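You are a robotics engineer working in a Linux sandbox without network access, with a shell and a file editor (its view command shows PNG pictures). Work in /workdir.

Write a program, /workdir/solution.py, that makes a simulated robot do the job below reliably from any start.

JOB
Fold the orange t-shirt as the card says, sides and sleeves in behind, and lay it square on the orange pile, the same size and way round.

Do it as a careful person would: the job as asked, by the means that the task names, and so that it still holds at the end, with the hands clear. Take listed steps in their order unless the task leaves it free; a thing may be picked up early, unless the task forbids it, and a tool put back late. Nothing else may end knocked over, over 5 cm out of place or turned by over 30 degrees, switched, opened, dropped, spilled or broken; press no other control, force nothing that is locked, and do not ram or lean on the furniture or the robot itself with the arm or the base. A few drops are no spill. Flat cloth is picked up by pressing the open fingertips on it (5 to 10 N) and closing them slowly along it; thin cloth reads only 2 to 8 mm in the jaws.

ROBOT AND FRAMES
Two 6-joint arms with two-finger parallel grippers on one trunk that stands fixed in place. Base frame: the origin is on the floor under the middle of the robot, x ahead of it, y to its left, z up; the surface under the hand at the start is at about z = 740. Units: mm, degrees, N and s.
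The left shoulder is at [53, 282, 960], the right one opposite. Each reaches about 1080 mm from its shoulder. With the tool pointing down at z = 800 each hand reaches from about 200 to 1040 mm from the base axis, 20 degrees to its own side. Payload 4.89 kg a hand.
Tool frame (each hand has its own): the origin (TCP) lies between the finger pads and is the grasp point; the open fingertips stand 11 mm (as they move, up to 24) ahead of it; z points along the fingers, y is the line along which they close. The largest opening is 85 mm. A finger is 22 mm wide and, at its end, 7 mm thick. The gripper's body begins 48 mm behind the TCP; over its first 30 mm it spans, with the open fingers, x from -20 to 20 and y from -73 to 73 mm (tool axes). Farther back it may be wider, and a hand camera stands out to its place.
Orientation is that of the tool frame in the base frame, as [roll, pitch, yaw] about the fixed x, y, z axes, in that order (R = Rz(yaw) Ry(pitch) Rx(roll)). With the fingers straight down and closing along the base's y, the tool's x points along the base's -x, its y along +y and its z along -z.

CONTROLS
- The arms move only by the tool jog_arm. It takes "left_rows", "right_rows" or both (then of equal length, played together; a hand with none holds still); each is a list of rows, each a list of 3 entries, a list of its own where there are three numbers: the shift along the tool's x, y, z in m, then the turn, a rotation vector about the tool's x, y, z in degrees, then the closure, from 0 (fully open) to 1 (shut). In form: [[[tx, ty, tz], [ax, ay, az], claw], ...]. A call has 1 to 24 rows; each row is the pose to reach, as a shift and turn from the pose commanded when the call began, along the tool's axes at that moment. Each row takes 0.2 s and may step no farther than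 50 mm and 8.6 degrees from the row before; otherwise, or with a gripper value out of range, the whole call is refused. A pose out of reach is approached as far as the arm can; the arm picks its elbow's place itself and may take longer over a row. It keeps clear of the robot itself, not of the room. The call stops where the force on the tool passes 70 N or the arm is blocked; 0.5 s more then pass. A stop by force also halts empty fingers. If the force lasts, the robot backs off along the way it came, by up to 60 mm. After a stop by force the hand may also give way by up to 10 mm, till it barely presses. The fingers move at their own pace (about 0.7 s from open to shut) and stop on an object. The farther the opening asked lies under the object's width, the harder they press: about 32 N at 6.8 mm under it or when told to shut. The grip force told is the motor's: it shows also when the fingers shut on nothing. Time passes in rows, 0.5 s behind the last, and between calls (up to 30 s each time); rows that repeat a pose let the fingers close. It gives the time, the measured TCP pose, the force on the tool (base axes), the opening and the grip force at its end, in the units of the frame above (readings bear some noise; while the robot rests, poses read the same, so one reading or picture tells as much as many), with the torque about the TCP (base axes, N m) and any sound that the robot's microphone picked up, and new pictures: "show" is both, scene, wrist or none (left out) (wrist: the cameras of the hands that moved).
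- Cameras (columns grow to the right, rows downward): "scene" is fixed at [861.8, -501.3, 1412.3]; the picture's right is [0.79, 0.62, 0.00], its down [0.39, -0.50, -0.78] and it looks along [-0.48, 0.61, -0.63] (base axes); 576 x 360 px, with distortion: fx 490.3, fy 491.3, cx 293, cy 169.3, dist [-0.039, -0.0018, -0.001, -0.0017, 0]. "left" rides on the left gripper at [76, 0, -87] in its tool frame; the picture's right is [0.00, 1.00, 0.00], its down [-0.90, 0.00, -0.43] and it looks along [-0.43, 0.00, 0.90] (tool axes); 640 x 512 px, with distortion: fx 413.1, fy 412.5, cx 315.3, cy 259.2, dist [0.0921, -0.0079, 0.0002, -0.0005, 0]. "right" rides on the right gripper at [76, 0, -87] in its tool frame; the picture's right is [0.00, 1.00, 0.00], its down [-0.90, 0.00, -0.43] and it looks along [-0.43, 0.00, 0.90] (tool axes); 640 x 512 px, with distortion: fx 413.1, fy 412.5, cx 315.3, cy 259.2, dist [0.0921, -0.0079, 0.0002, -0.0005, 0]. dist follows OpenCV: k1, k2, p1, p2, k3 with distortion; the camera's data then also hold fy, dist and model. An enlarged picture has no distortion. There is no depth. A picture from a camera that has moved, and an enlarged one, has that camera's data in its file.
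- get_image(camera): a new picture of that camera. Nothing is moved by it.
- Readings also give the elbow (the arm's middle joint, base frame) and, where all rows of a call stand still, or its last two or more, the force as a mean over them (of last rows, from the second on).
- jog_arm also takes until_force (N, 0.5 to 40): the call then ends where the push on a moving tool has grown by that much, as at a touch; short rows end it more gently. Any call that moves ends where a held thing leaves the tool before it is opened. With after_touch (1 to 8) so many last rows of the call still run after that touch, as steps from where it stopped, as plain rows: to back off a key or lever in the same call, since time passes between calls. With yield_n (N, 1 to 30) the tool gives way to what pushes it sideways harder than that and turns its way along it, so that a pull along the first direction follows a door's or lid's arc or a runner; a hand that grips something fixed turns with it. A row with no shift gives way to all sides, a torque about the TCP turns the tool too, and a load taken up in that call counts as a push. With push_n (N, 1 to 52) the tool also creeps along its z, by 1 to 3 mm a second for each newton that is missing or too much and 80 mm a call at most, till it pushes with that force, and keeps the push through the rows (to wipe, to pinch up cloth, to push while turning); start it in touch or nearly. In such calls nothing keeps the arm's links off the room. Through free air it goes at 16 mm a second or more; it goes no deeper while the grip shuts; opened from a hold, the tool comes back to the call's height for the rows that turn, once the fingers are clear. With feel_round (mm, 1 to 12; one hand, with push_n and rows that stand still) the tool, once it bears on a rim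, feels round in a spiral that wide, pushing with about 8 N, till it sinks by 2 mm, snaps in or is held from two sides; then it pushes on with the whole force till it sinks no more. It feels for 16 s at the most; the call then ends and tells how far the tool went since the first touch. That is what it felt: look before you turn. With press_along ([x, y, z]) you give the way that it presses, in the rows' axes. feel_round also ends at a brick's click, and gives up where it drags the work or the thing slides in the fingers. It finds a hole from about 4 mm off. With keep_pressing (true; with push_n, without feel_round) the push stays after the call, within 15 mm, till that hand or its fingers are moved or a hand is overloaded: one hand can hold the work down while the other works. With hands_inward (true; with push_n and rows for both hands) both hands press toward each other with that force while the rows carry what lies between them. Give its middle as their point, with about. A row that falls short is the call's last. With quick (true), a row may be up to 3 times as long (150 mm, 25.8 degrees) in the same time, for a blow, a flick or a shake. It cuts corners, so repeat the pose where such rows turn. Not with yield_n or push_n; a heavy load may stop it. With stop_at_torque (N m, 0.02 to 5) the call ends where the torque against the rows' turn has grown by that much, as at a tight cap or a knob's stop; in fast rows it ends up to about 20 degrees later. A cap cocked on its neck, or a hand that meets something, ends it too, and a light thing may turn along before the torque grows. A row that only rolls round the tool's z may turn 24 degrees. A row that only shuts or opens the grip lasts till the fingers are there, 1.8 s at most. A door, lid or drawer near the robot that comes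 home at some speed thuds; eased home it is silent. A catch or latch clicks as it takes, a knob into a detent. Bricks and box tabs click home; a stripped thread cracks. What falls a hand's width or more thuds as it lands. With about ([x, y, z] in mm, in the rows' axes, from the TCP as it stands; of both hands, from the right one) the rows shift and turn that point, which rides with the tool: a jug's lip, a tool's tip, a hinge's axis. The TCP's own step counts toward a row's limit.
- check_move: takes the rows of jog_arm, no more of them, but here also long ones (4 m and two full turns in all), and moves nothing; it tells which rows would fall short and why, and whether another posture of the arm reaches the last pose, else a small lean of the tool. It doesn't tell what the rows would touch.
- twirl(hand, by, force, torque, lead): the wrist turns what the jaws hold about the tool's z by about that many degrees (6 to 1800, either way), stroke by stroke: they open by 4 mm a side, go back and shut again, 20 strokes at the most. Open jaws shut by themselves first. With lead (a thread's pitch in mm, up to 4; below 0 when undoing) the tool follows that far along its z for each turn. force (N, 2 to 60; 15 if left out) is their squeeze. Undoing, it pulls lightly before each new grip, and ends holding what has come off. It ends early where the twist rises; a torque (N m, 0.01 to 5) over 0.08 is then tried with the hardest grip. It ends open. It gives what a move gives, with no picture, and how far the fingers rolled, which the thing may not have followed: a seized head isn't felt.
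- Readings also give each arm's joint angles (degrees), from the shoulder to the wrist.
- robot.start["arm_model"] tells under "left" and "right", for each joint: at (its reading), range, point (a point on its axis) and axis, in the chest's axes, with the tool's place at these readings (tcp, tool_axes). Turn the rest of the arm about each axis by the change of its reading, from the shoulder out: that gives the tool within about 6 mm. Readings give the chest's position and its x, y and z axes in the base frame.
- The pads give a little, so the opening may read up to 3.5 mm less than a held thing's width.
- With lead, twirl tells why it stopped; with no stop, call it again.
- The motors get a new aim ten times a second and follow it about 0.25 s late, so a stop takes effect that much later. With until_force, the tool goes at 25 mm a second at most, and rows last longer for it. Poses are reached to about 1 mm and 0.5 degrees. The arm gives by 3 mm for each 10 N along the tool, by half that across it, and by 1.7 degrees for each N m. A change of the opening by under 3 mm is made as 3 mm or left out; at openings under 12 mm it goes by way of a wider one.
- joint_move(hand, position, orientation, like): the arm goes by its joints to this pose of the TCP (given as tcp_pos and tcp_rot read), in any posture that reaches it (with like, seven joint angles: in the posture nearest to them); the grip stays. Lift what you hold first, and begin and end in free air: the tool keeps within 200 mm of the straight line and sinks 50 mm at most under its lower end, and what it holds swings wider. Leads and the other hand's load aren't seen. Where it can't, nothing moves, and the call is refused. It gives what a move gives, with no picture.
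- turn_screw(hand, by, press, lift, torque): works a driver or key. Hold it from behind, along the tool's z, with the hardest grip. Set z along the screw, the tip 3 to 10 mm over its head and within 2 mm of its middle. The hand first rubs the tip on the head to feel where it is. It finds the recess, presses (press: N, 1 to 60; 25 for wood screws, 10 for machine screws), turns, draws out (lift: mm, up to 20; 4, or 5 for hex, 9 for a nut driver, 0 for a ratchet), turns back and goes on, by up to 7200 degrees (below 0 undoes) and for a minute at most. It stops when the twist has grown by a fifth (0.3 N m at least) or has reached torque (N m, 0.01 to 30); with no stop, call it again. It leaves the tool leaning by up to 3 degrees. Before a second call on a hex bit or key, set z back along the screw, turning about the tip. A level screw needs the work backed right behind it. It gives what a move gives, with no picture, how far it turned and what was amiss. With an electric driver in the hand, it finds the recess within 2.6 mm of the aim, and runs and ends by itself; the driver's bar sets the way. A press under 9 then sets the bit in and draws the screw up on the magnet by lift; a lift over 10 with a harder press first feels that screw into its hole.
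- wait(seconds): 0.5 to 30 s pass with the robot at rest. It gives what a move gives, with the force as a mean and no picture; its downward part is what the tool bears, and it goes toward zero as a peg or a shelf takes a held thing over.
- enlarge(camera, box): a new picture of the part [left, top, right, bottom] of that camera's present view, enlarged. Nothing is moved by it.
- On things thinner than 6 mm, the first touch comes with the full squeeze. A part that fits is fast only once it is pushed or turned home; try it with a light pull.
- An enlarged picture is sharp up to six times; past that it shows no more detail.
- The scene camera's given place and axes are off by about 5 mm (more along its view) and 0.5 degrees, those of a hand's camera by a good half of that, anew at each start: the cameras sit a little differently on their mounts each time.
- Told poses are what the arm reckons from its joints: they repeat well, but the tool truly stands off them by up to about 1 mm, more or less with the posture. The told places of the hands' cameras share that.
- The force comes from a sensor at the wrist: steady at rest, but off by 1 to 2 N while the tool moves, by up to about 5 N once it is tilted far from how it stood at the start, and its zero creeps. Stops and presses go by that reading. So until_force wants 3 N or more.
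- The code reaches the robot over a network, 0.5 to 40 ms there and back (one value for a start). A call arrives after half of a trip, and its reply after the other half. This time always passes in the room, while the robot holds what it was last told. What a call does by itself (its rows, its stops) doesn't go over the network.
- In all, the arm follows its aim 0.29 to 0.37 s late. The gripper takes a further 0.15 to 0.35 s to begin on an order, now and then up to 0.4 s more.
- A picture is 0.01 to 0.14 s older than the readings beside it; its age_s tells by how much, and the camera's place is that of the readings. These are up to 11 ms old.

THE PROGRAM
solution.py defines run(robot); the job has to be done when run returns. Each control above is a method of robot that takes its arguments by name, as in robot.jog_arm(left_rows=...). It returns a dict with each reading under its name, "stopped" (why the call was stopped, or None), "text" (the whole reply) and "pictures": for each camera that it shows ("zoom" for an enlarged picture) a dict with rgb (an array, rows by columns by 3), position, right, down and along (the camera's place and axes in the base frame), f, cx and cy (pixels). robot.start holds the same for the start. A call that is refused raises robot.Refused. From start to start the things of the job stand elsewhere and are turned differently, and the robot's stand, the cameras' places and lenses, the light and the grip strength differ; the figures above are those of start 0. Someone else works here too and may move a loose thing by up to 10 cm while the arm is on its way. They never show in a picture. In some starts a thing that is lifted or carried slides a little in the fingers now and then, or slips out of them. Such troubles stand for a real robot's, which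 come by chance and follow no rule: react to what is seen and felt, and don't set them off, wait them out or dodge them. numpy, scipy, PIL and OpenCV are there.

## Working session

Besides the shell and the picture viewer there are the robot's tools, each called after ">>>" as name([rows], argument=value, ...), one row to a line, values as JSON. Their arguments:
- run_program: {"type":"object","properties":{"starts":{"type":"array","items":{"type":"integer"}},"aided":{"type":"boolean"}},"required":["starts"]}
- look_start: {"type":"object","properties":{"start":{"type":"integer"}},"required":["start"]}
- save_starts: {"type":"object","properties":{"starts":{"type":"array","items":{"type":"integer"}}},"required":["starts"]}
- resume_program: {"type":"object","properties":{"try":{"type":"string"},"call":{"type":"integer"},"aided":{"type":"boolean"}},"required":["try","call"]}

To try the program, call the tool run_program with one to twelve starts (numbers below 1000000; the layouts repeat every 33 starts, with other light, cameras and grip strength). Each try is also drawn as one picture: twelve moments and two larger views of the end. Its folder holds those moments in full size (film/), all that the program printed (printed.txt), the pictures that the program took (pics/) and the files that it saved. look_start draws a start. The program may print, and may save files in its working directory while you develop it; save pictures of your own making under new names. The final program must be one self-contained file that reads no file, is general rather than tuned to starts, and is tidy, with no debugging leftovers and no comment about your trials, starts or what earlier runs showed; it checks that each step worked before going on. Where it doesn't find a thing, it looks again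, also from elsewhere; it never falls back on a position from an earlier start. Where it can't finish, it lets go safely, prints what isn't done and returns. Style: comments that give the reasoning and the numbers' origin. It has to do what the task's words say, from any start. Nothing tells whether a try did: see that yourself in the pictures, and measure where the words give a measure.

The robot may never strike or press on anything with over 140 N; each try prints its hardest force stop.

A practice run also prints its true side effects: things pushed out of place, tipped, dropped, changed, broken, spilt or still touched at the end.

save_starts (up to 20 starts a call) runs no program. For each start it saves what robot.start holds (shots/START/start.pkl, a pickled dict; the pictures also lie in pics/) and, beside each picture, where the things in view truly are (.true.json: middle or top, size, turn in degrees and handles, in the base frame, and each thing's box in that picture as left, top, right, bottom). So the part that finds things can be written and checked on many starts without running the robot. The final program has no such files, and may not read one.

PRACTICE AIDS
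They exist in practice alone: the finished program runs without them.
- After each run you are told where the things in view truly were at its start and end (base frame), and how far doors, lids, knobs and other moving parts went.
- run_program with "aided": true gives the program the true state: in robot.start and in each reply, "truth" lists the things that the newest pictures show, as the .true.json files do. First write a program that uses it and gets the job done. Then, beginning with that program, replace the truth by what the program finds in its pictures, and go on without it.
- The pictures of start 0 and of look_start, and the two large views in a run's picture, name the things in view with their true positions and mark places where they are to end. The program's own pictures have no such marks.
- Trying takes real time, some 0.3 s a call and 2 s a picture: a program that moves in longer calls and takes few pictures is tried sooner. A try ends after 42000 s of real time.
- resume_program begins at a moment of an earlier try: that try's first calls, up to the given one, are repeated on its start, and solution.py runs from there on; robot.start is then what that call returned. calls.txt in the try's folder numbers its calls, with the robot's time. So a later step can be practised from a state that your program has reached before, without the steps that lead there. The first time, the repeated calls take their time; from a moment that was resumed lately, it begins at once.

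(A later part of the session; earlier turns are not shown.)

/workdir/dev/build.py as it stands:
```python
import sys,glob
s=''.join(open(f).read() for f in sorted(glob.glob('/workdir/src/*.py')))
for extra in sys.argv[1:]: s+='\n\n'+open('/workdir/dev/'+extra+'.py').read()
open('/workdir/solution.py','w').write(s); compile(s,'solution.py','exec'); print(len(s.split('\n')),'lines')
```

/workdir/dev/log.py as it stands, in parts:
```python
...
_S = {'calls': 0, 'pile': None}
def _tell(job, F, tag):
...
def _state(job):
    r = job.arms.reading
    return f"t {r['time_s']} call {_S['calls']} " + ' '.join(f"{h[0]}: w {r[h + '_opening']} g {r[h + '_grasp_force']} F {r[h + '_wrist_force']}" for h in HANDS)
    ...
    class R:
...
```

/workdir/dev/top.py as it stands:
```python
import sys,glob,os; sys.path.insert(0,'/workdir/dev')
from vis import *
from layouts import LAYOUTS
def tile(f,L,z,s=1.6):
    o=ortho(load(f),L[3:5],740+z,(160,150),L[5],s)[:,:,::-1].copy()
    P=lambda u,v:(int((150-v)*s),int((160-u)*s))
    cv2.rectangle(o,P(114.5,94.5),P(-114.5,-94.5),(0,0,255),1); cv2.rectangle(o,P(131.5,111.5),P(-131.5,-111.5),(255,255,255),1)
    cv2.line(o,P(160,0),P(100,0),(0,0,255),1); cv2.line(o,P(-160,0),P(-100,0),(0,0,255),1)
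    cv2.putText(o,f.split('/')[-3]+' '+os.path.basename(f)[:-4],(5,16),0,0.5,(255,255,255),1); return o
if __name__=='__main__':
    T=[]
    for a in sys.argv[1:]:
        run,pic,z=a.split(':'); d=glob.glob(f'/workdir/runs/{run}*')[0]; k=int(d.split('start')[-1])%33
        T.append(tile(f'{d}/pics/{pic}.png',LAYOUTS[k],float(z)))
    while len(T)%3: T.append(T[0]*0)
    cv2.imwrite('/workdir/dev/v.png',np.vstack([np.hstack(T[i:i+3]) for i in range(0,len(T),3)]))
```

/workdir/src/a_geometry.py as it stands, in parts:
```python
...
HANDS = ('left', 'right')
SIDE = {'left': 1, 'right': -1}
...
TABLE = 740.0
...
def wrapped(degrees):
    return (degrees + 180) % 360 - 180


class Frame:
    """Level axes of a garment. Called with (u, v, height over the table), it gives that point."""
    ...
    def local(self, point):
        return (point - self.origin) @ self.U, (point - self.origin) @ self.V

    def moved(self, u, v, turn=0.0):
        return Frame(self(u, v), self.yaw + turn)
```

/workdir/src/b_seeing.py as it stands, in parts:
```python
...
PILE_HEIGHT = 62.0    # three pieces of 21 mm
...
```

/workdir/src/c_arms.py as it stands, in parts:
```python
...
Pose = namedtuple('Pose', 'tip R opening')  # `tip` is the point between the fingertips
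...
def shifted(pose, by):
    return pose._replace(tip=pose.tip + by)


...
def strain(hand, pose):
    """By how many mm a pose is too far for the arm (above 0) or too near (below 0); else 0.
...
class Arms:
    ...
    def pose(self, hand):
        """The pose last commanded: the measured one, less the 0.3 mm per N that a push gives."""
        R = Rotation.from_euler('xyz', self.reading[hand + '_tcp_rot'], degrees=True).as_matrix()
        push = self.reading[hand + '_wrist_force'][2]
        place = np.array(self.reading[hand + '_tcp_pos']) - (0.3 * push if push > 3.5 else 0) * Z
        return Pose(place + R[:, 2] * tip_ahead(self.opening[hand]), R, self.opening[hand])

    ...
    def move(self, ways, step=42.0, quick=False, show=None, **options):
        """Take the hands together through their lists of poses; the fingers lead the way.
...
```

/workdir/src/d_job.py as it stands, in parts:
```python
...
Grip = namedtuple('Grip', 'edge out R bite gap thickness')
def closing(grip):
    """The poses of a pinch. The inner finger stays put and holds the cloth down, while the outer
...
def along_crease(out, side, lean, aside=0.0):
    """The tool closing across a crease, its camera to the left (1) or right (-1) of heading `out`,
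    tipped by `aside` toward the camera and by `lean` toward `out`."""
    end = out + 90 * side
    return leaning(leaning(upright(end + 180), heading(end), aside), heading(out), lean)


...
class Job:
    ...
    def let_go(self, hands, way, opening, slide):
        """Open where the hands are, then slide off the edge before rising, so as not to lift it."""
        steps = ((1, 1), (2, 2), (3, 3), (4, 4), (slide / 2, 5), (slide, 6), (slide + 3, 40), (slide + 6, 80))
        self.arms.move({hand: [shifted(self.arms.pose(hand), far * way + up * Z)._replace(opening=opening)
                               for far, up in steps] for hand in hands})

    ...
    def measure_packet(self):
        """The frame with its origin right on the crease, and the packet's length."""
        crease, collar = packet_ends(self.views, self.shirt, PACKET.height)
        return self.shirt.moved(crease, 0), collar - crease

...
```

View /workdir/dev/v.png

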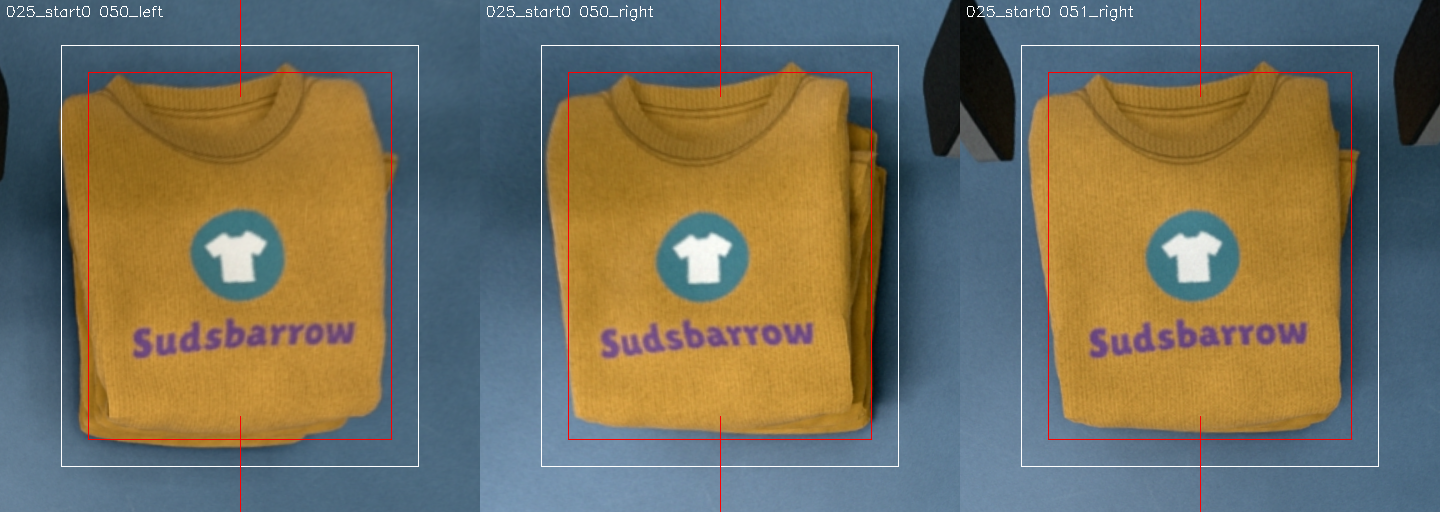

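View /workdir/runs/025_start0/film.png

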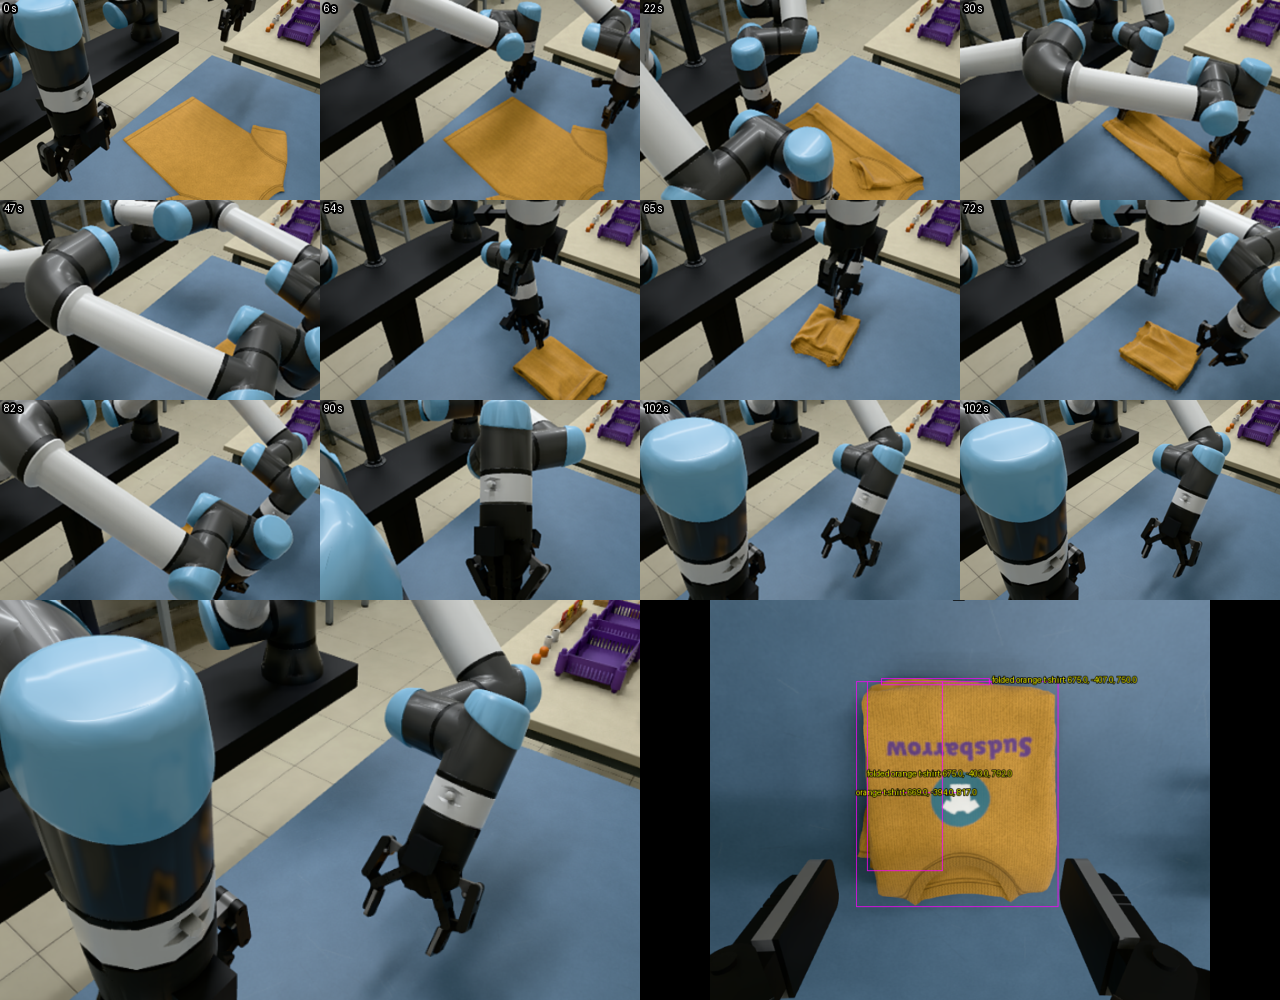

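```bash
cd /workdir && cat > dev/exp.py <<'EOF'
def _hands(job, F):
    s = ''
    for h in HANDS:
        p = job.arms.pose(h); z = -p.R[:, 2]; y = p.R[:, 1] * np.sign(p.R[:, 1] @ F.U)
        s += f" {h[0]} tip {np.round([*F.local(p.tip), p.tip[2] - TABLE])} up(u,v) {np.round(np.degrees(np.arcsin([z @ F.U, z @ F.V])))} close(v,z) {np.round(np.degrees(np.arcsin([y @ F.V, y[2]])))} w {job.arms.reading[h + '_opening']}"
    print('    ', s)
def _lay(self):
    packet, length = self.measure_packet()
    out, bite, spread, aside = packet.yaw + 180, E['bite'], E['spread'], dict(zip(HANDS, E['aside']))
    def held(frame, hand, u, height, lean):
        return Pose(frame(u, SIDE[hand] * spread, height), along_crease(frame.yaw, SIDE[hand], lean, aside[hand]), 0)
    here = Frame(packet(), wrapped(out))
    grips = {hand: Grip(here(0, SIDE[hand] * spread), here.U, along_crease(out, SIDE[hand], E['lean'], aside[hand]), bite, E['gap'], 6.0) for hand in HANDS}
    poses = {hand: closing(grip) for hand, grip in grips.items()}
    self.arms.move({hand: [shifted(poses[hand][0], h * Z) for h in (90, 35)] for hand in grips})
    self.arms.move({hand: [shifted(poses[hand][0], 12 * Z), poses[hand][0]] for hand in grips}, step=25.0)
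    self.arms.move({hand: poses[hand][:1] * 3 + poses[hand] for hand in grips}, push_n=E['push']); print(_state(self))
    lift = ((-bite, 40, E['lean']), (-60, 130, 10), (-120, 200, 0), (-150, 290, 0), (-150, 290, 0))
    self.arms.move({hand: [held(here, hand, *point) for point in lift] for hand in HANDS}, step=35.0, show='wrist'); print(_state(self)); _tell(self, here.moved(-150, 0), 'hang')
    here = here.moved(-150, 0); P = _S['pile'] or self.pile; P = Frame((675, -403), -2); self.pile = P
    far = 110.0
    there = P.moved(far, 0)
    frames = [Frame(here.origin + share * (there.origin - here.origin), here.yaw + share * wrapped(there.yaw - here.yaw))
              for share in np.linspace(0, 1, int(np.linalg.norm(there.origin - here.origin) / 30) + 3)[1:]]
    self.arms.move({hand: [held(frame, hand, 0, 290, 0) for frame in frames + frames[-1:] * 2] for hand in HANDS}, show='both'); _hands(self, P); _tell(self, P, 'carried')
    end = -length / 2 + 20
    drape = ((far, 205, 0), (far - 20, 185, -5), (min(60, far - 40), 160, -10), (min(20, far - 55), 125, -15), (min(-20, far - 70), 85, -20), (-60, 45, -20), (end, 18, -20))
    for u, height, lean in drape:
        self.arms.move({hand: [held(P, hand, u, PILE_HEIGHT + height, lean)] for hand in HANDS}, step=22.0, show='wrist'); _hands(self, P); _tell(self, P, 'drape')
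    self.let_go(HANDS, -self.pile.U, 34.0, 45.0)
    self.laid = True
Job.lay_on_pile = _lay
EOF
cat > dev/r.py <<'EOF'
RESUME = dict(pile=(673.1,-405.1,-2), nearest=401, stage=3, shirt=(739.5,-0.8,180.3), call=26)
E = dict(bite=36, spread=68, aside=(10, 10), lean=12, gap=16, push=9)
EOF
python3 dev/build.py log r resume exp
```

```text
858 lines
```

>>> resume_program(try="025_start0", call=26, aided=true)

```text
start 0: the program ran to its end; ended at 108 s after 16 calls; force stops 0; side effects: none; picture: runs/028_start0/film.png
truly, at the start (base frame, mm): orange t-shirt middle [658.0, 19.0, 742.0], its own corners (two of the hem, then the upper outer ends) [[400.0, -103.0, 742.0], [461.0, 225.0, 742.0], [817.0, 246.0, 743.0], [725.0, -250.0, 743.0]], the middle of its top edge [857.0, -18.0, 742.0], 100% lying open; folded orange t-shirt middle [675.0, -403.0, 792.0], turned -92.0 degrees; folded orange t-shirt middle [681.0, -399.0, 771.0], turned -91.0 degrees; folded orange t-shirt middle [675.0, -407.0, 750.0], turned -94.0 degrees
truly, at the end (base frame, mm): orange t-shirt middle [657.0, -399.0, 815.0], its own corners (two of the hem, then the upper outer ends) [[752.0, -356.0, 806.0], [740.0, -464.0, 813.0], [701.0, -342.0, 820.0], [691.0, -459.0, 813.0]], the middle of its top edge [774.0, -394.0, 804.0], 28% lying open; folded orange t-shirt middle [675.0, -403.0, 792.0], turned -92.0 degrees; folded orange t-shirt middle [681.0, -399.0, 771.0], turned -91.0 degrees; folded orange t-shirt middle [675.0, -407.0, 750.0], turned -94.0 degrees
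) [10. 25.] w 6.3 r tip [110. -68. 267.] up(u,v) [ -0. -10.] close(v,z) [-0. -0.] w 6.3
      drape truth own [[104, 41, 77], [94, -48, 79], [128, 57, 163], [104, -62, 156]] neck [128, 3, 71] corners [[149, 78, 104], [93, 82, 88], [57, -75, 95], [124, -79, 252]] top 290.0
      l tip [ 91.  68. 247.] up(u,v) [-24.  27.] close(v,z) [ 6. 23.] w 6.3 r tip [ 89. -68. 247.] up(u,v) [ -5. -10.] close(v,z) [0. 5.] w 6.3
      drape truth own [[97, 35, 65], [88, -48, 65], [107, 57, 140], [85, -64, 135]] neck [117, 0, 51] corners [[118, 86, 85], [68, 79, 82], [45, -79, 73], [106, -83, 96]] top 269.0
      l tip [ 60.  68. 222.] up(u,v) [-20.  21.] close(v,z) [ 3. 21.] w 6.3 r tip [ 61. -69. 222.] up(u,v) [-10. -10.] close(v,z) [-0. 10.] w 6.3
      drape truth own [[88, 40, 66], [81, -52, 65], [75, 56, 108], [60, -61, 103]] neck [119, 0, 35] corners [[108, 87, 65], [33, 78, 102], [28, -85, 114], [115, -86, 70]] top 244.0
      l tip [ 20.  69. 187.] up(u,v) [-17.  13.] close(v,z) [ 0. 18.] w 6.3 r tip [ 19. -67. 187.] up(u,v) [-15. -10.] close(v,z) [-0. 15.] w 6.3
      drape truth own [[87, 42, 65], [75, -60, 66], [63, 55, 83], [31, -57, 73]] neck [120, -1, 30] corners [[116, -86, 69], [109, 87, 60], [6, 89, 99], [1, -89, 80]] top 208.0
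      l tip [-20.  68. 147.] up(u,v) [-20.  10.] close(v,z) [ 0. 20.] w 6.3 r tip [-20. -67. 147.] up(u,v) [-20. -10.] close(v,z) [-0. 20.] w 6.3
      drape truth own [[87, 43, 65], [75, -61, 66], [60, 55, 78], [30, -57, 73]] neck [122, -1, 35] corners [[113, -86, 72], [108, 87, 63], [-42, 77, 106], [-41, -79, 85]] top 168.0
      l tip [-60.  68. 107.] up(u,v) [-20.  10.] close(v,z) [-0. 20.] w 6.3 r tip [-60. -68. 107.] up(u,v) [-20. -10.] close(v,z) [ 0. 20.] w 6.3
      drape truth own [[83, 45, 65], [73, -61, 67], [45, 58, 82], [26, -57, 73]] neck [119, 5, 55] corners [[116, -77, 61], [114, 87, 57], [-72, 79, 89], [-75, -80, 78]] top 128.0
      l tip [-90.  68.  81.] up(u,v) [-20.  10.] close(v,z) [ 0. 20.] w 6.3 r tip [-90. -67.  81.] up(u,v) [-20. -10.] close(v,z) [ 0. 20.] w 6.3
      drape truth own [[75, 50, 67], [66, -59, 73], [22, 62, 80], [17, -55, 73]] neck [98, 12, 64] corners [[96, -79, 76], [87, 102, 74], [-97, 83, 92], [-92, -83, 89]] top 101.0
   holds t 99.4 call 38 l: w 6.3 g 20.3 F [0.7, -0.4, 2.6] r: w 6.3 g 24.1 F [1.5, -0.3, 2.0]
      END truth own [[75, 50, 66], [67, -59, 73], [24, 62, 80], [18, -55, 73]] neck [99, 12, 64] corners [[97, -79, 74], [88, 102, 71], [-112, 82, 93], [-115, -78, 89]] top 94.0
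```

```bash
cd /workdir && cat runs/028_start0/printed.txt | cut -c1-220 && python3 dev/vis.py 028 left,right 5
```

```text
      mismatch 0.00 refit 
SEEN folded packet [ 7.397e+02 -6.000e-01] 180.3 t 73.8 call 26 edges  [0,0,0,0,0] [1,0,0,0,-1] [0,0,4,2,0]
      seen truth own [[218, -29, 4], [214, 26, 6], [111, -59, 12], [119, 65, 11]] neck [210, 0, 2] corners [[9, 80, 14], [6, -80, 20], [208, -82, 5], [210, 78, 19]] top 37.0
   packet [ 7.405e+02 -6.000e-01] 180.3 length 220.0
      packet truth own [[218, -29, 4], [215, 26, 6], [112, -59, 12], [120, 65, 11]] neck [210, 0, 2] corners [[10, 80, 14], [7, -80, 20], [209, -82, 5], [211, 78, 19]] top 37.0
t 82.4 call 29 l: w 7.1 g 23.0 F [1.7, -0.7, 9.7] r: w 6.3 g 24.7 F [2.4, 0.8, 7.5]
t 85.4 call 30 l: w 6.3 g 20.3 F [-0.6, -0.2, 0.9] r: w 6.3 g 24.8 F [1.1, 0.2, -0.7]
      hang truth own [[-21, 43, 97], [-16, -44, 101], [-1, 58, 182], [-10, -66, 180]] neck [8, 4, 91] corners [[13, -78, 273], [8, 81, 249], [-54, 78, 117], [-56, -75, 117]] top 310.0
      l tip [110.  68. 290.] up(u,v) [-27.  32.] close(v,z) [10. 26.] w 6.3 r tip [110. -68. 290.] up(u,v) [ -0. -10.] close(v,z) [0. 0.] w 6.3
      carried truth own [[106, 41, 101], [95, -47, 102], [129, 57, 187], [105, -62, 179]] neck [129, 5, 95] corners [[151, 80, 116], [94, 81, 111], [59, -73, 118], [120, -81, 139]] top 314.0
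      l tip [110.  68. 267.] up(u,v) [-27.  30.] close(v,z) [10. 25.] w 6.3 r tip [110. -68. 267.] up(u,v) [ -0. -10.] close(v,z) [-0. -0.] w 6.3
      drape truth own [[104, 41, 77], [94, -48, 79], [128, 57, 163], [104, -62, 156]] neck [128, 3, 71] corners [[149, 78, 104], [93, 82, 88], [57, -75, 95], [124, -79, 252]] top 290.0
      l tip [ 91.  68. 247.] up(u,v) [-24.  27.] close(v,z) [ 6. 23.] w 6.3 r tip [ 89. -68. 247.] up(u,v) [ -5. -10.] close(v,z) [0. 5.] w 6.3
      drape truth own [[97, 35, 65], [88, -48, 65], [107, 57, 140], [85, -64, 135]] neck [117, 0, 51] corners [[118, 86, 85], [68, 79, 82], [45, -79, 73], [106, -83, 96]] top 269.0
      l tip [ 60.  68. 222.] up(u,v) [-20.  21.] close(v,z) [ 3. 21.] w 6.3 r tip [ 61. -69. 222.] up(u,v) [-10. -10.] close(v,z) [-0. 10.] w 6.3
      drape truth own [[88, 40, 66], [81, -52, 65], [75, 56, 108], [60, -61, 103]] neck [119, 0, 35] corners [[108, 87, 65], [33, 78, 102], [28, -85, 114], [115, -86, 70]] top 244.0
      l tip [ 20.  69. 187.] up(u,v) [-17.  13.] close(v,z) [ 0. 18.] w 6.3 r tip [ 19. -67. 187.] up(u,v) [-15. -10.] close(v,z) [-0. 15.] w 6.3
      drape truth own [[87, 42, 65], [75, -60, 66], [63, 55, 83], [31, -57, 73]] neck [120, -1, 30] corners [[116, -86, 69], [109, 87, 60], [6, 89, 99], [1, -89, 80]] top 208.0
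      l tip [-20.  68. 147.] up(u,v) [-20.  10.] close(v,z) [ 0. 20.] w 6.3 r tip [-20. -67. 147.] up(u,v) [-20. -10.] close(v,z) [-0. 20.] w 6.3
      drape truth own [[87, 43, 65], [75, -61, 66], [60, 55, 78], [30, -57, 73]] neck [122, -1, 35] corners [[113, -86, 72], [108, 87, 63], [-42, 77, 106], [-41, -79, 85]] top 168.0
      l tip [-60.  68. 107.] up(u,v) [-20.  10.] close(v,z) [-0. 20.] w 6.3 r tip [-60. -68. 107.] up(u,v) [-20. -10.] close(v,z) [ 0. 20.] w 6.3
      drape truth own [[83, 45, 65], [73, -61, 67], [45, 58, 82], [26, -57, 73]] neck [119, 5, 55] corners [[116, -77, 61], [114, 87, 57], [-72, 79, 89], [-75, -80, 78]] top 128.0
      l tip [-90.  68.  81.] up(u,v) [-20.  10.] close(v,z) [ 0. 20.] w 6.3 r tip [-90. -67.  81.] up(u,v) [-20. -10.] close(v,z) [ 0. 20.] w 6.3
      drape truth own [[75, 50, 67], [66, -59, 73], [22, 62, 80], [17, -55, 73]] neck [98, 12, 64] corners [[96, -79, 76], [87, 102, 74], [-97, 83, 92], [-92, -83, 89]] top 101.0
   holds t 99.4 call 38 l: w 6.3 g 20.3 F [0.7, -0.4, 2.6] r: w 6.3 g 24.1 F [1.5, -0.3, 2.0]
      END truth own [[75, 50, 66], [67, -59, 73], [24, 62, 80], [18, -55, 73]] neck [99, 12, 64] corners [[97, -79, 74], [88, 102, 71], [-112, 82, 93], [-115, -78, 89]] top 94.0
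/workdir/runs/028_start0 24
```

View /workdir/dev/v.png

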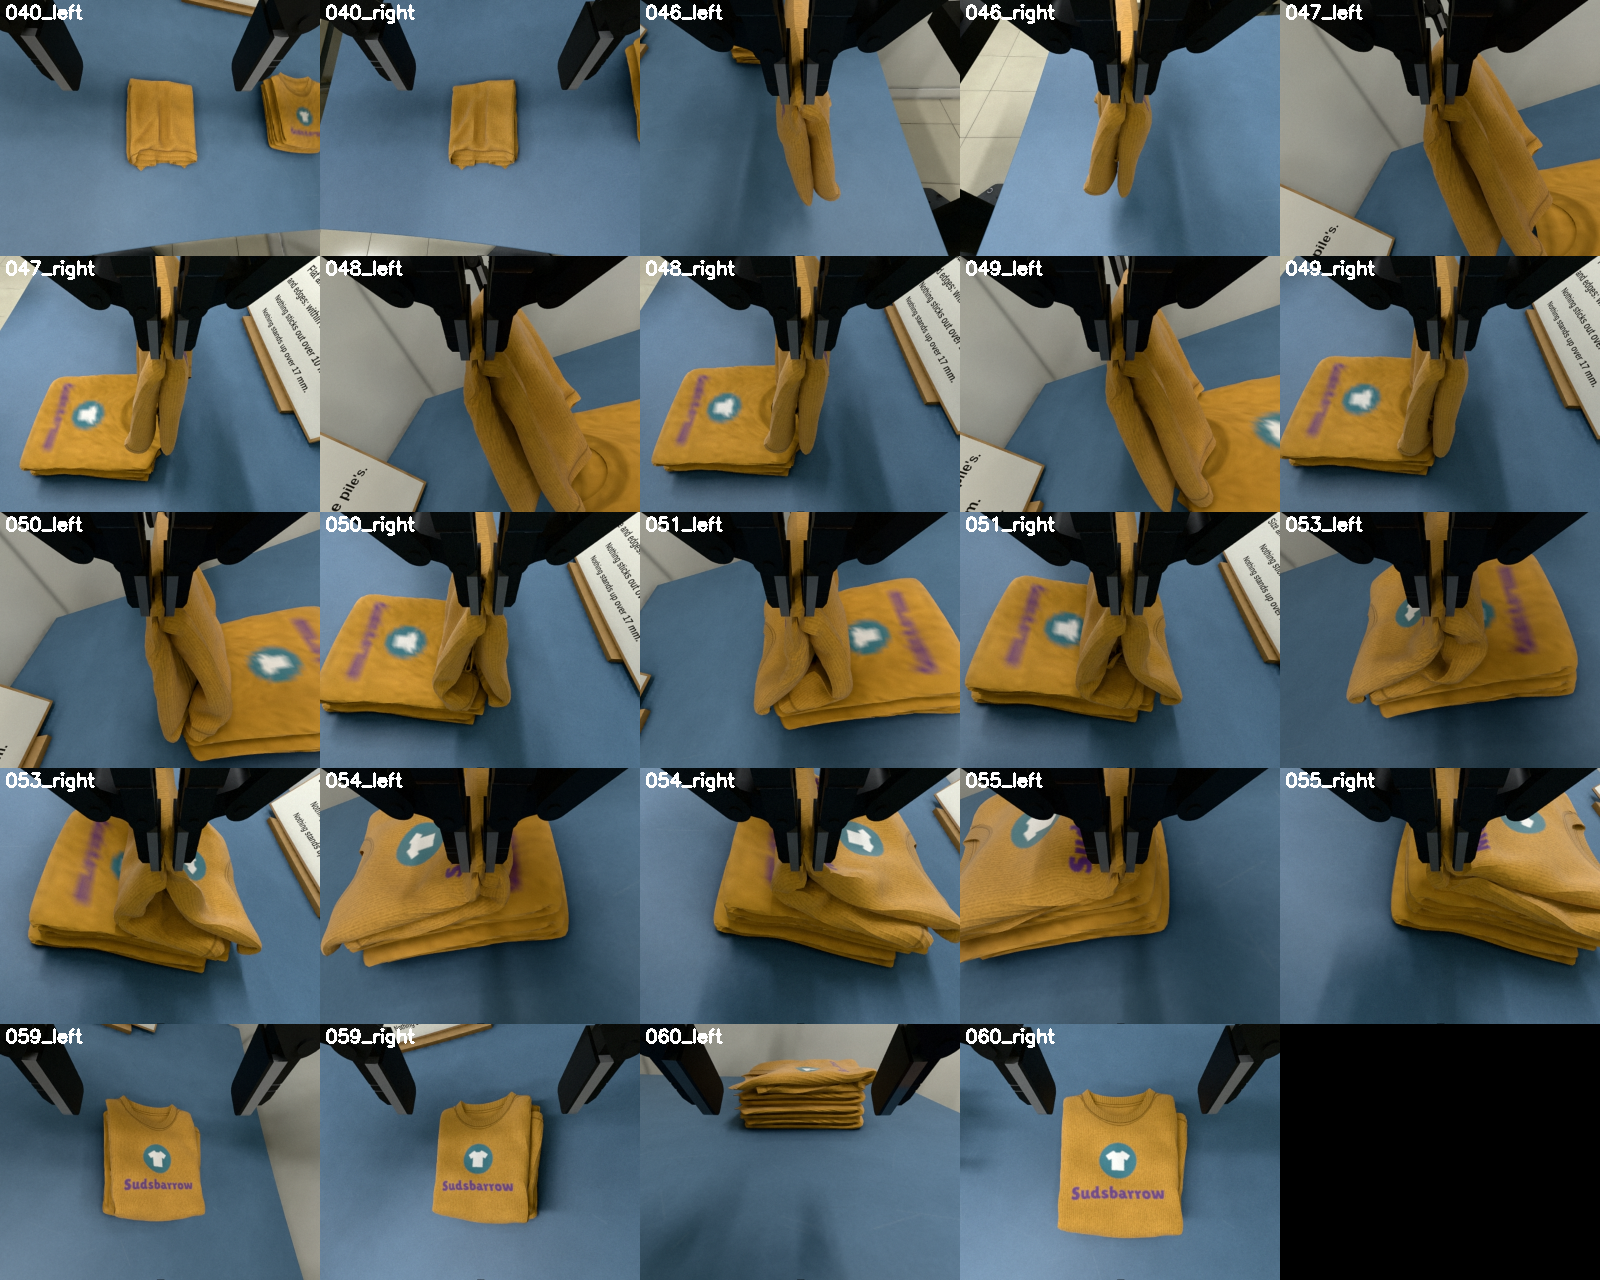

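```bash
cd /workdir && cat > dev/exp.py <<'EOF'
def _hands(job, F):
    s = ''
    for h in HANDS:
        p = job.arms.pose(h); z = -p.R[:, 2]; y = p.R[:, 1] * np.sign(p.R[:, 1] @ F.U)
        s += f" {h[0]} tip {np.round([*F.local(p.tip), p.tip[2] - TABLE])} up(u,v) {np.round(np.degrees(np.arcsin([z @ F.U, z @ F.V])))} close(v,z) {np.round(np.degrees(np.arcsin([y @ F.V, y[2]])))} w {job.arms.reading[h + '_opening']}"
    print('    ', s)
def _lay(self):
    packet, length = self.measure_packet()
    out, bite, spread, aside = packet.yaw + 180, E['bite'], E['spread'], dict(zip(HANDS, E['aside']))
    def held(frame, hand, u, height, lean):
        for a in np.arange(aside[hand], 70, 1.0):
            pose = Pose(frame(u, SIDE[hand] * spread, height), along_crease(frame.yaw, SIDE[hand], lean, a), 0)
            if strain(hand, pose) <= 0: break
        return pose
    here = Frame(packet(), wrapped(out))
    grips = {hand: Grip(here(0, SIDE[hand] * spread), here.U, along_crease(out, SIDE[hand], E['lean'], aside[hand]), bite, E['gap'], 6.0) for hand in HANDS}
    poses = {hand: closing(grip) for hand, grip in grips.items()}
    self.arms.move({hand: [shifted(poses[hand][0], h * Z) for h in (90, 35)] for hand in grips})
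    self.arms.move({hand: [shifted(poses[hand][0], 12 * Z), poses[hand][0]] for hand in grips}, step=25.0)
    self.arms.move({hand: poses[hand][:1] * 3 + poses[hand] for hand in grips}, push_n=E['push']); print(_state(self))
    L = E['drape'][0][2]; far = E['drape'][0][0]
    lift = ((-bite, 40, E['lean']), (-60, 130, 5), (-120, 200, -10), (-150, 290, L), (-150, 290, L))
    self.arms.move({hand: [held(here, hand, *point) for point in lift] for hand in HANDS}, step=35.0, show='wrist'); print(_state(self)); _tell(self, here.moved(-150, 0), 'hang')
    here = here.moved(-150, 0); P = Frame(*E['pile']); self.pile = P
    there = P.moved(far, 0)
    frames = [Frame(here.origin + share * (there.origin - here.origin), here.yaw + share * wrapped(there.yaw - here.yaw))
              for share in np.linspace(0, 1, int(np.linalg.norm(there.origin - here.origin) / 30) + 3)[1:]]
    self.arms.move({hand: [held(frame, hand, 0, 290, L) for frame in frames + frames[-1:] * 2] for hand in HANDS}, show='wrist'); _hands(self, P); _tell(self, P, 'carried')
    for part in np.array_split(np.array(E['drape'], float), 4):
        self.arms.move({hand: [held(P, hand, u, PILE_HEIGHT + height, lean) for u, height, lean in part] for hand in HANDS}, step=22.0, show='wrist'); _hands(self, P); _tell(self, P, 'drape')
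    self.let_go(HANDS, -self.pile.U, 34.0, 45.0)
    self.laid = True
Job.lay_on_pile = _lay
EOF
cat > dev/r.py <<'EOF'
RESUME = dict(pile=(673.1,-405.1,-2), nearest=401, stage=3, shirt=(739.5,-0.8,180.3), call=26)
E = dict(bite=36, spread=68, aside=(13, 13), lean=12, gap=16, push=9, pile=((675, -403), -2),
         drape=((70, 200, -35), (55, 180, -35), (35, 158, -35), (5, 125, -35), (-25, 88, -33), (-58, 50, -28), (-86, 18, -25)))
EOF
python3 dev/build.py log r resume exp
```

```text
860 lines
```

>>> resume_program(try="025_start0", call=26, aided=true)

```text
start 0: the program ran to its end; ended at 105 s after 13 calls; force stops 0; side effects: none; picture: runs/029_start0/film.png
truly, at the start (base frame, mm): orange t-shirt middle [658.0, 19.0, 742.0], its own corners (two of the hem, then the upper outer ends) [[400.0, -103.0, 742.0], [461.0, 225.0, 742.0], [817.0, 246.0, 743.0], [725.0, -250.0, 743.0]], the middle of its top edge [857.0, -18.0, 742.0], 100% lying open; folded orange t-shirt middle [675.0, -403.0, 792.0], turned -92.0 degrees; folded orange t-shirt middle [681.0, -399.0, 771.0], turned -91.0 degrees; folded orange t-shirt middle [675.0, -407.0, 750.0], turned -94.0 degrees
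truly, at the end (base frame, mm): orange t-shirt middle [656.0, -398.0, 820.0], its own corners (two of the hem, then the upper outer ends) [[741.0, -354.0, 806.0], [728.0, -466.0, 805.0], [714.0, -360.0, 821.0], [679.0, -432.0, 809.0]], the middle of its top edge [764.0, -400.0, 804.0], 27% lying open; folded orange t-shirt middle [675.0, -403.0, 792.0], turned -92.0 degrees; folded orange t-shirt middle [681.0, -399.0, 771.0], turned -91.0 degrees; folded orange t-shirt middle [675.0, -407.0, 750.0], turned -94.0 degrees
[210, 78, 19]] top 37.0
   packet [ 7.405e+02 -6.000e-01] 180.3 length 220.0
      packet truth own [[218, -29, 4], [215, 26, 6], [112, -59, 12], [120, 65, 11]] neck [210, 0, 2] corners [[10, 80, 14], [7, -80, 20], [209, -82, 5], [211, 78, 19]] top 37.0
t 82.4 call 29 l: w 7.6 g 19.1 F [2.7, -0.3, 8.1] r: w 6.7 g 22.2 F [2.6, 0.3, 9.0]
t 85.7 call 30 l: w 6.3 g 15.8 F [-1.5, -0.9, 0.7] r: w 6.3 g 21.1 F [0.8, 0.7, 0.8]
      hang truth own [[-2, 45, 91], [-1, -50, 97], [16, 55, 173], [5, -61, 171]] neck [26, 0, 93] corners [[24, -90, 115], [20, 89, 114], [-27, 83, 103], [-38, -85, 111]] top 308.0
      l tip [ 69.  68. 290.] up(u,v) [-33.  18.] close(v,z) [-0. 35.] w 6.3 r tip [ 70. -67. 289.] up(u,v) [-34. -13.] close(v,z) [ 0. 35.] w 6.3
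      carried truth own [[69, 46, 93], [67, -50, 97], [87, 53, 171], [75, -57, 169]] neck [97, 1, 94] corners [[97, 90, 116], [44, 84, 106], [33, -84, 111], [96, -88, 115]] top 309.0
      l tip [ 55.  68. 242.] up(u,v) [-34.  13.] close(v,z) [-0. 35.] w 6.3 r tip [ 55. -68. 242.] up(u,v) [-34. -13.] close(v,z) [ 0. 35.] w 6.3
      drape truth own [[68, 44, 68], [68, -51, 65], [79, 47, 118], [58, -52, 117]] neck [86, -1, 64] corners [[109, 78, 83], [40, 85, 75], [29, -92, 75], [106, -75, 72]] top 262.0
      l tip [  5.  67. 187.] up(u,v) [-34.  13.] close(v,z) [ 1. 35.] w 6.3 r tip [  5. -68. 187.] up(u,v) [-34. -13.] close(v,z) [-0. 35.] w 6.3
      drape truth own [[67, 47, 66], [57, -60, 65], [49, 38, 81], [7, -30, 71]] neck [86, 0, 64] corners [[102, 89, 83], [-12, 88, 98], [-15, -92, 81], [92, -88, 66]] top 207.0
      l tip [-58.  68. 111.] up(u,v) [-27.  13.] close(v,z) [-0. 28.] w 6.3 r tip [-58. -68. 112.] up(u,v) [-27. -13.] close(v,z) [ 0. 28.] w 6.3
      drape truth own [[67, 47, 66], [56, -61, 65], [48, 39, 82], [4, -28, 71]] neck [87, 1, 64] corners [[90, -88, 67], [98, 88, 73], [-66, 84, 121], [-64, -80, 124]] top 133.0
      l tip [-86.  68.  81.] up(u,v) [-24.  13.] close(v,z) [-0. 25.] w 6.3 r tip [-86. -68.  80.] up(u,v) [-24. -13.] close(v,z) [-0. 25.] w 6.3
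      drape truth own [[63, 51, 66], [55, -61, 66], [36, 44, 82], [4, -29, 69]] neck [89, 6, 65] corners [[83, -91, 70], [86, 100, 63], [-93, 84, 90], [-92, -80, 92]] top 104.0
   holds t 95.9 call 35 l: w 6.3 g 15.8 F [-0.1, -0.9, 1.8] r: w 6.3 g 21.3 F [0.6, 1.2, 1.4]
      END truth own [[64, 51, 66], [55, -61, 65], [37, 44, 81], [5, -29, 69]] neck [89, 6, 64] corners [[83, -90, 70], [86, 100, 62], [-105, 81, 81], [-109, -78, 87]] top 105.0
```

```bash
cd /workdir && tail -n +6 runs/029_start0/printed.txt | cut -c1-220 && python3 dev/vis.py 029 left,right 6
```

```text
t 82.4 call 29 l: w 7.6 g 19.1 F [2.7, -0.3, 8.1] r: w 6.7 g 22.2 F [2.6, 0.3, 9.0]
t 85.7 call 30 l: w 6.3 g 15.8 F [-1.5, -0.9, 0.7] r: w 6.3 g 21.1 F [0.8, 0.7, 0.8]
      hang truth own [[-2, 45, 91], [-1, -50, 97], [16, 55, 173], [5, -61, 171]] neck [26, 0, 93] corners [[24, -90, 115], [20, 89, 114], [-27, 83, 103], [-38, -85, 111]] top 308.0
      l tip [ 69.  68. 290.] up(u,v) [-33.  18.] close(v,z) [-0. 35.] w 6.3 r tip [ 70. -67. 289.] up(u,v) [-34. -13.] close(v,z) [ 0. 35.] w 6.3
      carried truth own [[69, 46, 93], [67, -50, 97], [87, 53, 171], [75, -57, 169]] neck [97, 1, 94] corners [[97, 90, 116], [44, 84, 106], [33, -84, 111], [96, -88, 115]] top 309.0
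      l tip [ 55.  68. 242.] up(u,v) [-34.  13.] close(v,z) [-0. 35.] w 6.3 r tip [ 55. -68. 242.] up(u,v) [-34. -13.] close(v,z) [ 0. 35.] w 6.3
      drape truth own [[68, 44, 68], [68, -51, 65], [79, 47, 118], [58, -52, 117]] neck [86, -1, 64] corners [[109, 78, 83], [40, 85, 75], [29, -92, 75], [106, -75, 72]] top 262.0
      l tip [  5.  67. 187.] up(u,v) [-34.  13.] close(v,z) [ 1. 35.] w 6.3 r tip [  5. -68. 187.] up(u,v) [-34. -13.] close(v,z) [-0. 35.] w 6.3
      drape truth own [[67, 47, 66], [57, -60, 65], [49, 38, 81], [7, -30, 71]] neck [86, 0, 64] corners [[102, 89, 83], [-12, 88, 98], [-15, -92, 81], [92, -88, 66]] top 207.0
      l tip [-58.  68. 111.] up(u,v) [-27.  13.] close(v,z) [-0. 28.] w 6.3 r tip [-58. -68. 112.] up(u,v) [-27. -13.] close(v,z) [ 0. 28.] w 6.3
      drape truth own [[67, 47, 66], [56, -61, 65], [48, 39, 82], [4, -28, 71]] neck [87, 1, 64] corners [[90, -88, 67], [98, 88, 73], [-66, 84, 121], [-64, -80, 124]] top 133.0
      l tip [-86.  68.  81.] up(u,v) [-24.  13.] close(v,z) [-0. 25.] w 6.3 r tip [-86. -68.  80.] up(u,v) [-24. -13.] close(v,z) [-0. 25.] w 6.3
      drape truth own [[63, 51, 66], [55, -61, 66], [36, 44, 82], [4, -29, 69]] neck [89, 6, 65] corners [[83, -91, 70], [86, 100, 63], [-93, 84, 90], [-92, -80, 92]] top 104.0
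   holds t 95.9 call 35 l: w 6.3 g 15.8 F [-0.1, -0.9, 1.8] r: w 6.3 g 21.3 F [0.6, 1.2, 1.4]
      END truth own [[64, 51, 66], [55, -61, 65], [37, 44, 81], [5, -29, 69]] neck [89, 6, 64] corners [[83, -90, 70], [86, 100, 62], [-105, 81, 81], [-109, -78, 87]] top 105.0
/workdir/runs/029_start0 18
```

View /workdir/dev/v.png

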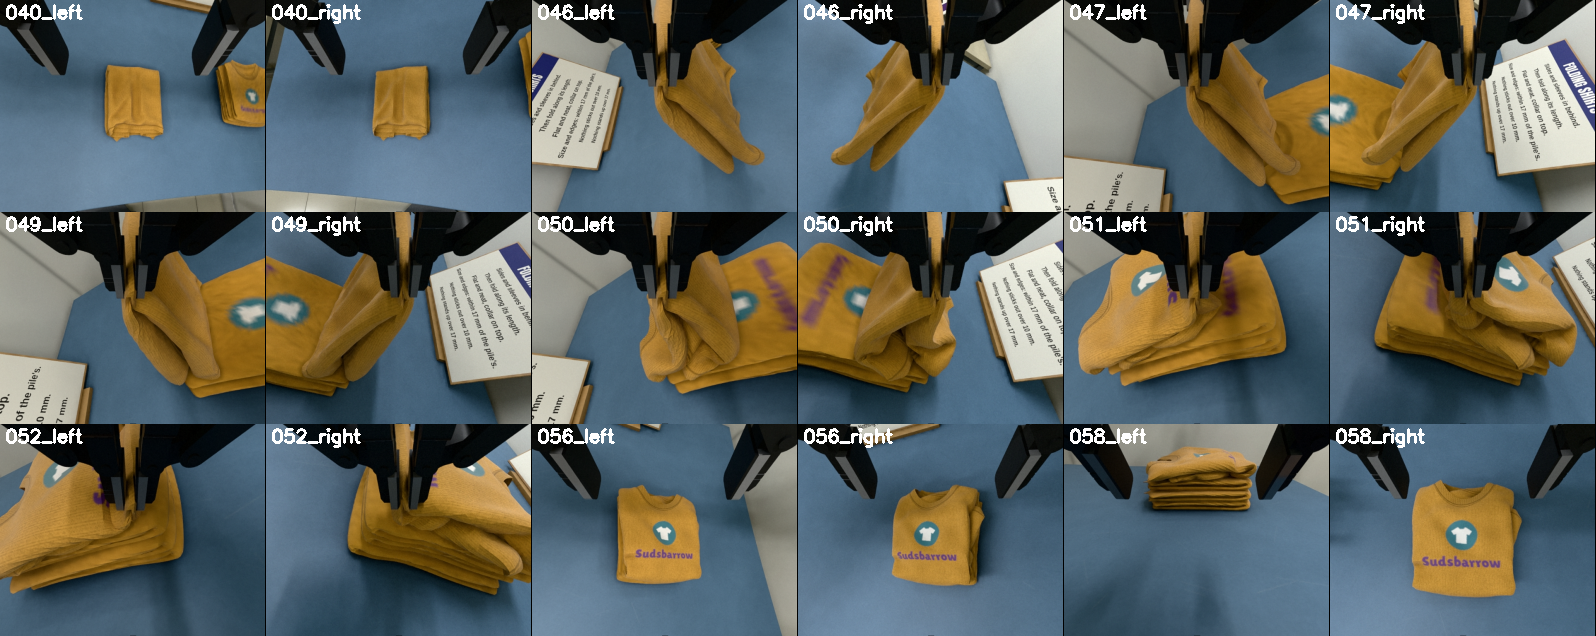

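```bash
cd /workdir && cat > dev/r.py <<'EOF'
RESUME = dict(pile=(673.1,-405.1,-2), nearest=401, stage=3, shirt=(739.5,-0.8,180.3), call=26)
E = dict(bite=36, spread=68, aside=(18, 18), lean=12, gap=16, push=9, pile=((675, -403), -2),
         drape=((105, 200, -35), (100, 180, -35), (70, 160, -35), (25, 128, -35), (-20, 88, -33), (-58, 50, -28), (-84, 18, -25)))
EOF
python3 dev/build.py log r resume exp
```

```text
860 lines
```

>>> resume_program(try="025_start0", call=26, aided=true)

```text
start 0: the program ran to its end; ended at 105 s after 13 calls; force stops 0; side effects: none; picture: runs/030_start0/film.png
truly, at the start (base frame, mm): orange t-shirt middle [658.0, 19.0, 742.0], its own corners (two of the hem, then the upper outer ends) [[400.0, -103.0, 742.0], [461.0, 225.0, 742.0], [817.0, 246.0, 743.0], [725.0, -250.0, 743.0]], the middle of its top edge [857.0, -18.0, 742.0], 100% lying open; folded orange t-shirt middle [675.0, -403.0, 792.0], turned -92.0 degrees; folded orange t-shirt middle [681.0, -399.0, 771.0], turned -91.0 degrees; folded orange t-shirt middle [675.0, -407.0, 750.0], turned -94.0 degrees
truly, at the end (base frame, mm): orange t-shirt middle [670.0, -400.0, 816.0], its own corners (two of the hem, then the upper outer ends) [[770.0, -354.0, 807.0], [751.0, -453.0, 811.0], [710.0, -345.0, 818.0], [707.0, -459.0, 814.0]], the middle of its top edge [782.0, -400.0, 804.0], 27% lying open; folded orange t-shirt middle [675.0, -403.0, 792.0], turned -92.0 degrees; folded orange t-shirt middle [681.0, -399.0, 771.0], turned -91.0 degrees; folded orange t-shirt middle [675.0, -407.0, 750.0], turned -94.0 degrees
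7.0
   packet [ 7.405e+02 -6.000e-01] 180.3 length 220.0
      packet truth own [[218, -29, 4], [215, 26, 6], [112, -59, 12], [120, 65, 11]] neck [210, 0, 2] corners [[10, 80, 14], [7, -80, 20], [209, -82, 5], [211, 78, 19]] top 37.0
t 82.4 call 29 l: w 7.6 g 18.9 F [2.5, -0.9, 9.5] r: w 6.3 g 21.4 F [3.2, 1.0, 9.2]
t 85.6 call 30 l: w 6.3 g 14.9 F [-0.7, -1.0, 0.4] r: w 6.1 g 20.4 F [0.9, 0.5, 0.1]
      hang truth own [[2, 44, 93], [-1, -47, 98], [15, 59, 178], [7, -60, 171]] neck [26, 3, 92] corners [[24, 90, 125], [-25, 83, 104], [-42, -77, 114], [22, -84, 124]] top 309.0
      l tip [106.  69. 290.] up(u,v) [-31.  27.] close(v,z) [ 0. 35.] w 6.3 r tip [104. -68. 291.] up(u,v) [-34. -18.] close(v,z) [-0. 36.] w 6.1
      carried truth own [[101, 46, 95], [96, -49, 99], [121, 56, 177], [107, -57, 170]] neck [127, 1, 93] corners [[136, 90, 115], [80, 85, 108], [57, -78, 116], [121, -88, 113]] top 310.0
      l tip [ 99.  68. 243.] up(u,v) [-32.  21.] close(v,z) [-0. 35.] w 6.3 r tip [100. -69. 242.] up(u,v) [-33. -18.] close(v,z) [ 0. 35.] w 6.1
      drape truth own [[102, 45, 70], [99, -50, 64], [118, 57, 127], [107, -56, 120]] neck [126, 3, 45] corners [[131, 93, 68], [76, 86, 66], [70, -87, 77], [121, -86, 64]] top 261.0
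      l tip [ 26.  68. 189.] up(u,v) [-33.  18.] close(v,z) [ 0. 35.] w 6.3 r tip [ 25. -67. 190.] up(u,v) [-33. -18.] close(v,z) [ 0. 35.] w 6.1
      drape truth own [[101, 47, 66], [99, -50, 64], [88, 58, 92], [82, -54, 90]] neck [128, 4, 25] corners [[125, -85, 43], [126, 93, 37], [17, 83, 198], [17, -80, 200]] top 209.0
      l tip [-59.  68. 112.] up(u,v) [-26.  18.] close(v,z) [-0. 28.] w 6.3 r tip [-58. -69. 112.] up(u,v) [-27. -18.] close(v,z) [-0. 28.] w 6.1
      drape truth own [[98, 48, 68], [89, -48, 69], [51, 60, 83], [49, -54, 76]] neck [120, 5, 54] corners [[119, -85, 64], [115, 96, 65], [-66, 82, 121], [-64, -81, 123]] top 132.0
      l tip [-83.  67.  80.] up(u,v) [-24.  18.] close(v,z) [ 0. 25.] w 6.3 r tip [-85. -68.  80.] up(u,v) [-24. -18.] close(v,z) [ 0. 25.] w 6.1
      drape truth own [[92, 51, 68], [77, -47, 73], [32, 59, 78], [33, -55, 75]] neck [106, 6, 64] corners [[103, -84, 74], [101, 97, 77], [-90, 82, 90], [-91, -81, 91]] top 100.0
   holds t 95.9 call 35 l: w 6.3 g 15.1 F [0.2, -0.6, 1.8] r: w 6.1 g 20.1 F [1.2, 1.2, 1.0]
      END truth own [[93, 52, 67], [78, -47, 71], [33, 59, 78], [34, -55, 74]] neck [107, 7, 64] corners [[102, 97, 76], [-101, 82, 80], [-103, -80, 80], [105, -83, 73]] top 94.0
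```

```bash
cd /workdir && python3 dev/vis.py 030 left,right 6
```

```text
/workdir/runs/030_start0 18
```

View /workdir/dev/v.png

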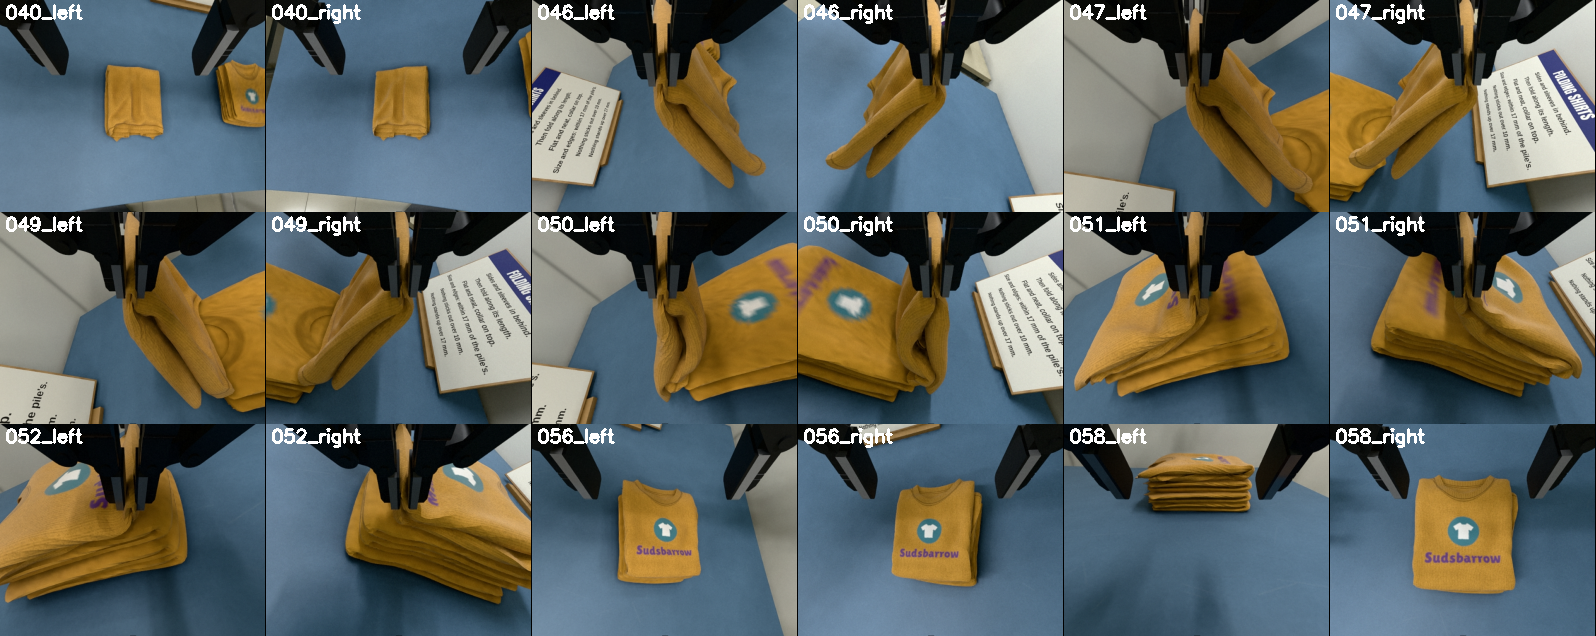

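```bash
cd /workdir && python3 dev/top.py 028:060_right:80 030:058_right:80 030:056_right:80 && cp dev/v.png dev/a.png && python3 - <<'EOF'
import cv2,numpy as np
a=cv2.imread('/workdir/dev/a.png')
s=[cv2.resize(cv2.imread(f'/workdir/runs/{f}.png')[::-1,::-1][90:290,150:490],None,fx=720/340,fy=720/340) for f in ('028_start0/pics/060_left','030_start0/pics/058_left')]
cv2.imwrite('/workdir/dev/v.png',np.vstack([a,np.hstack(s)]))
EOF
```

```text
(no output)
```

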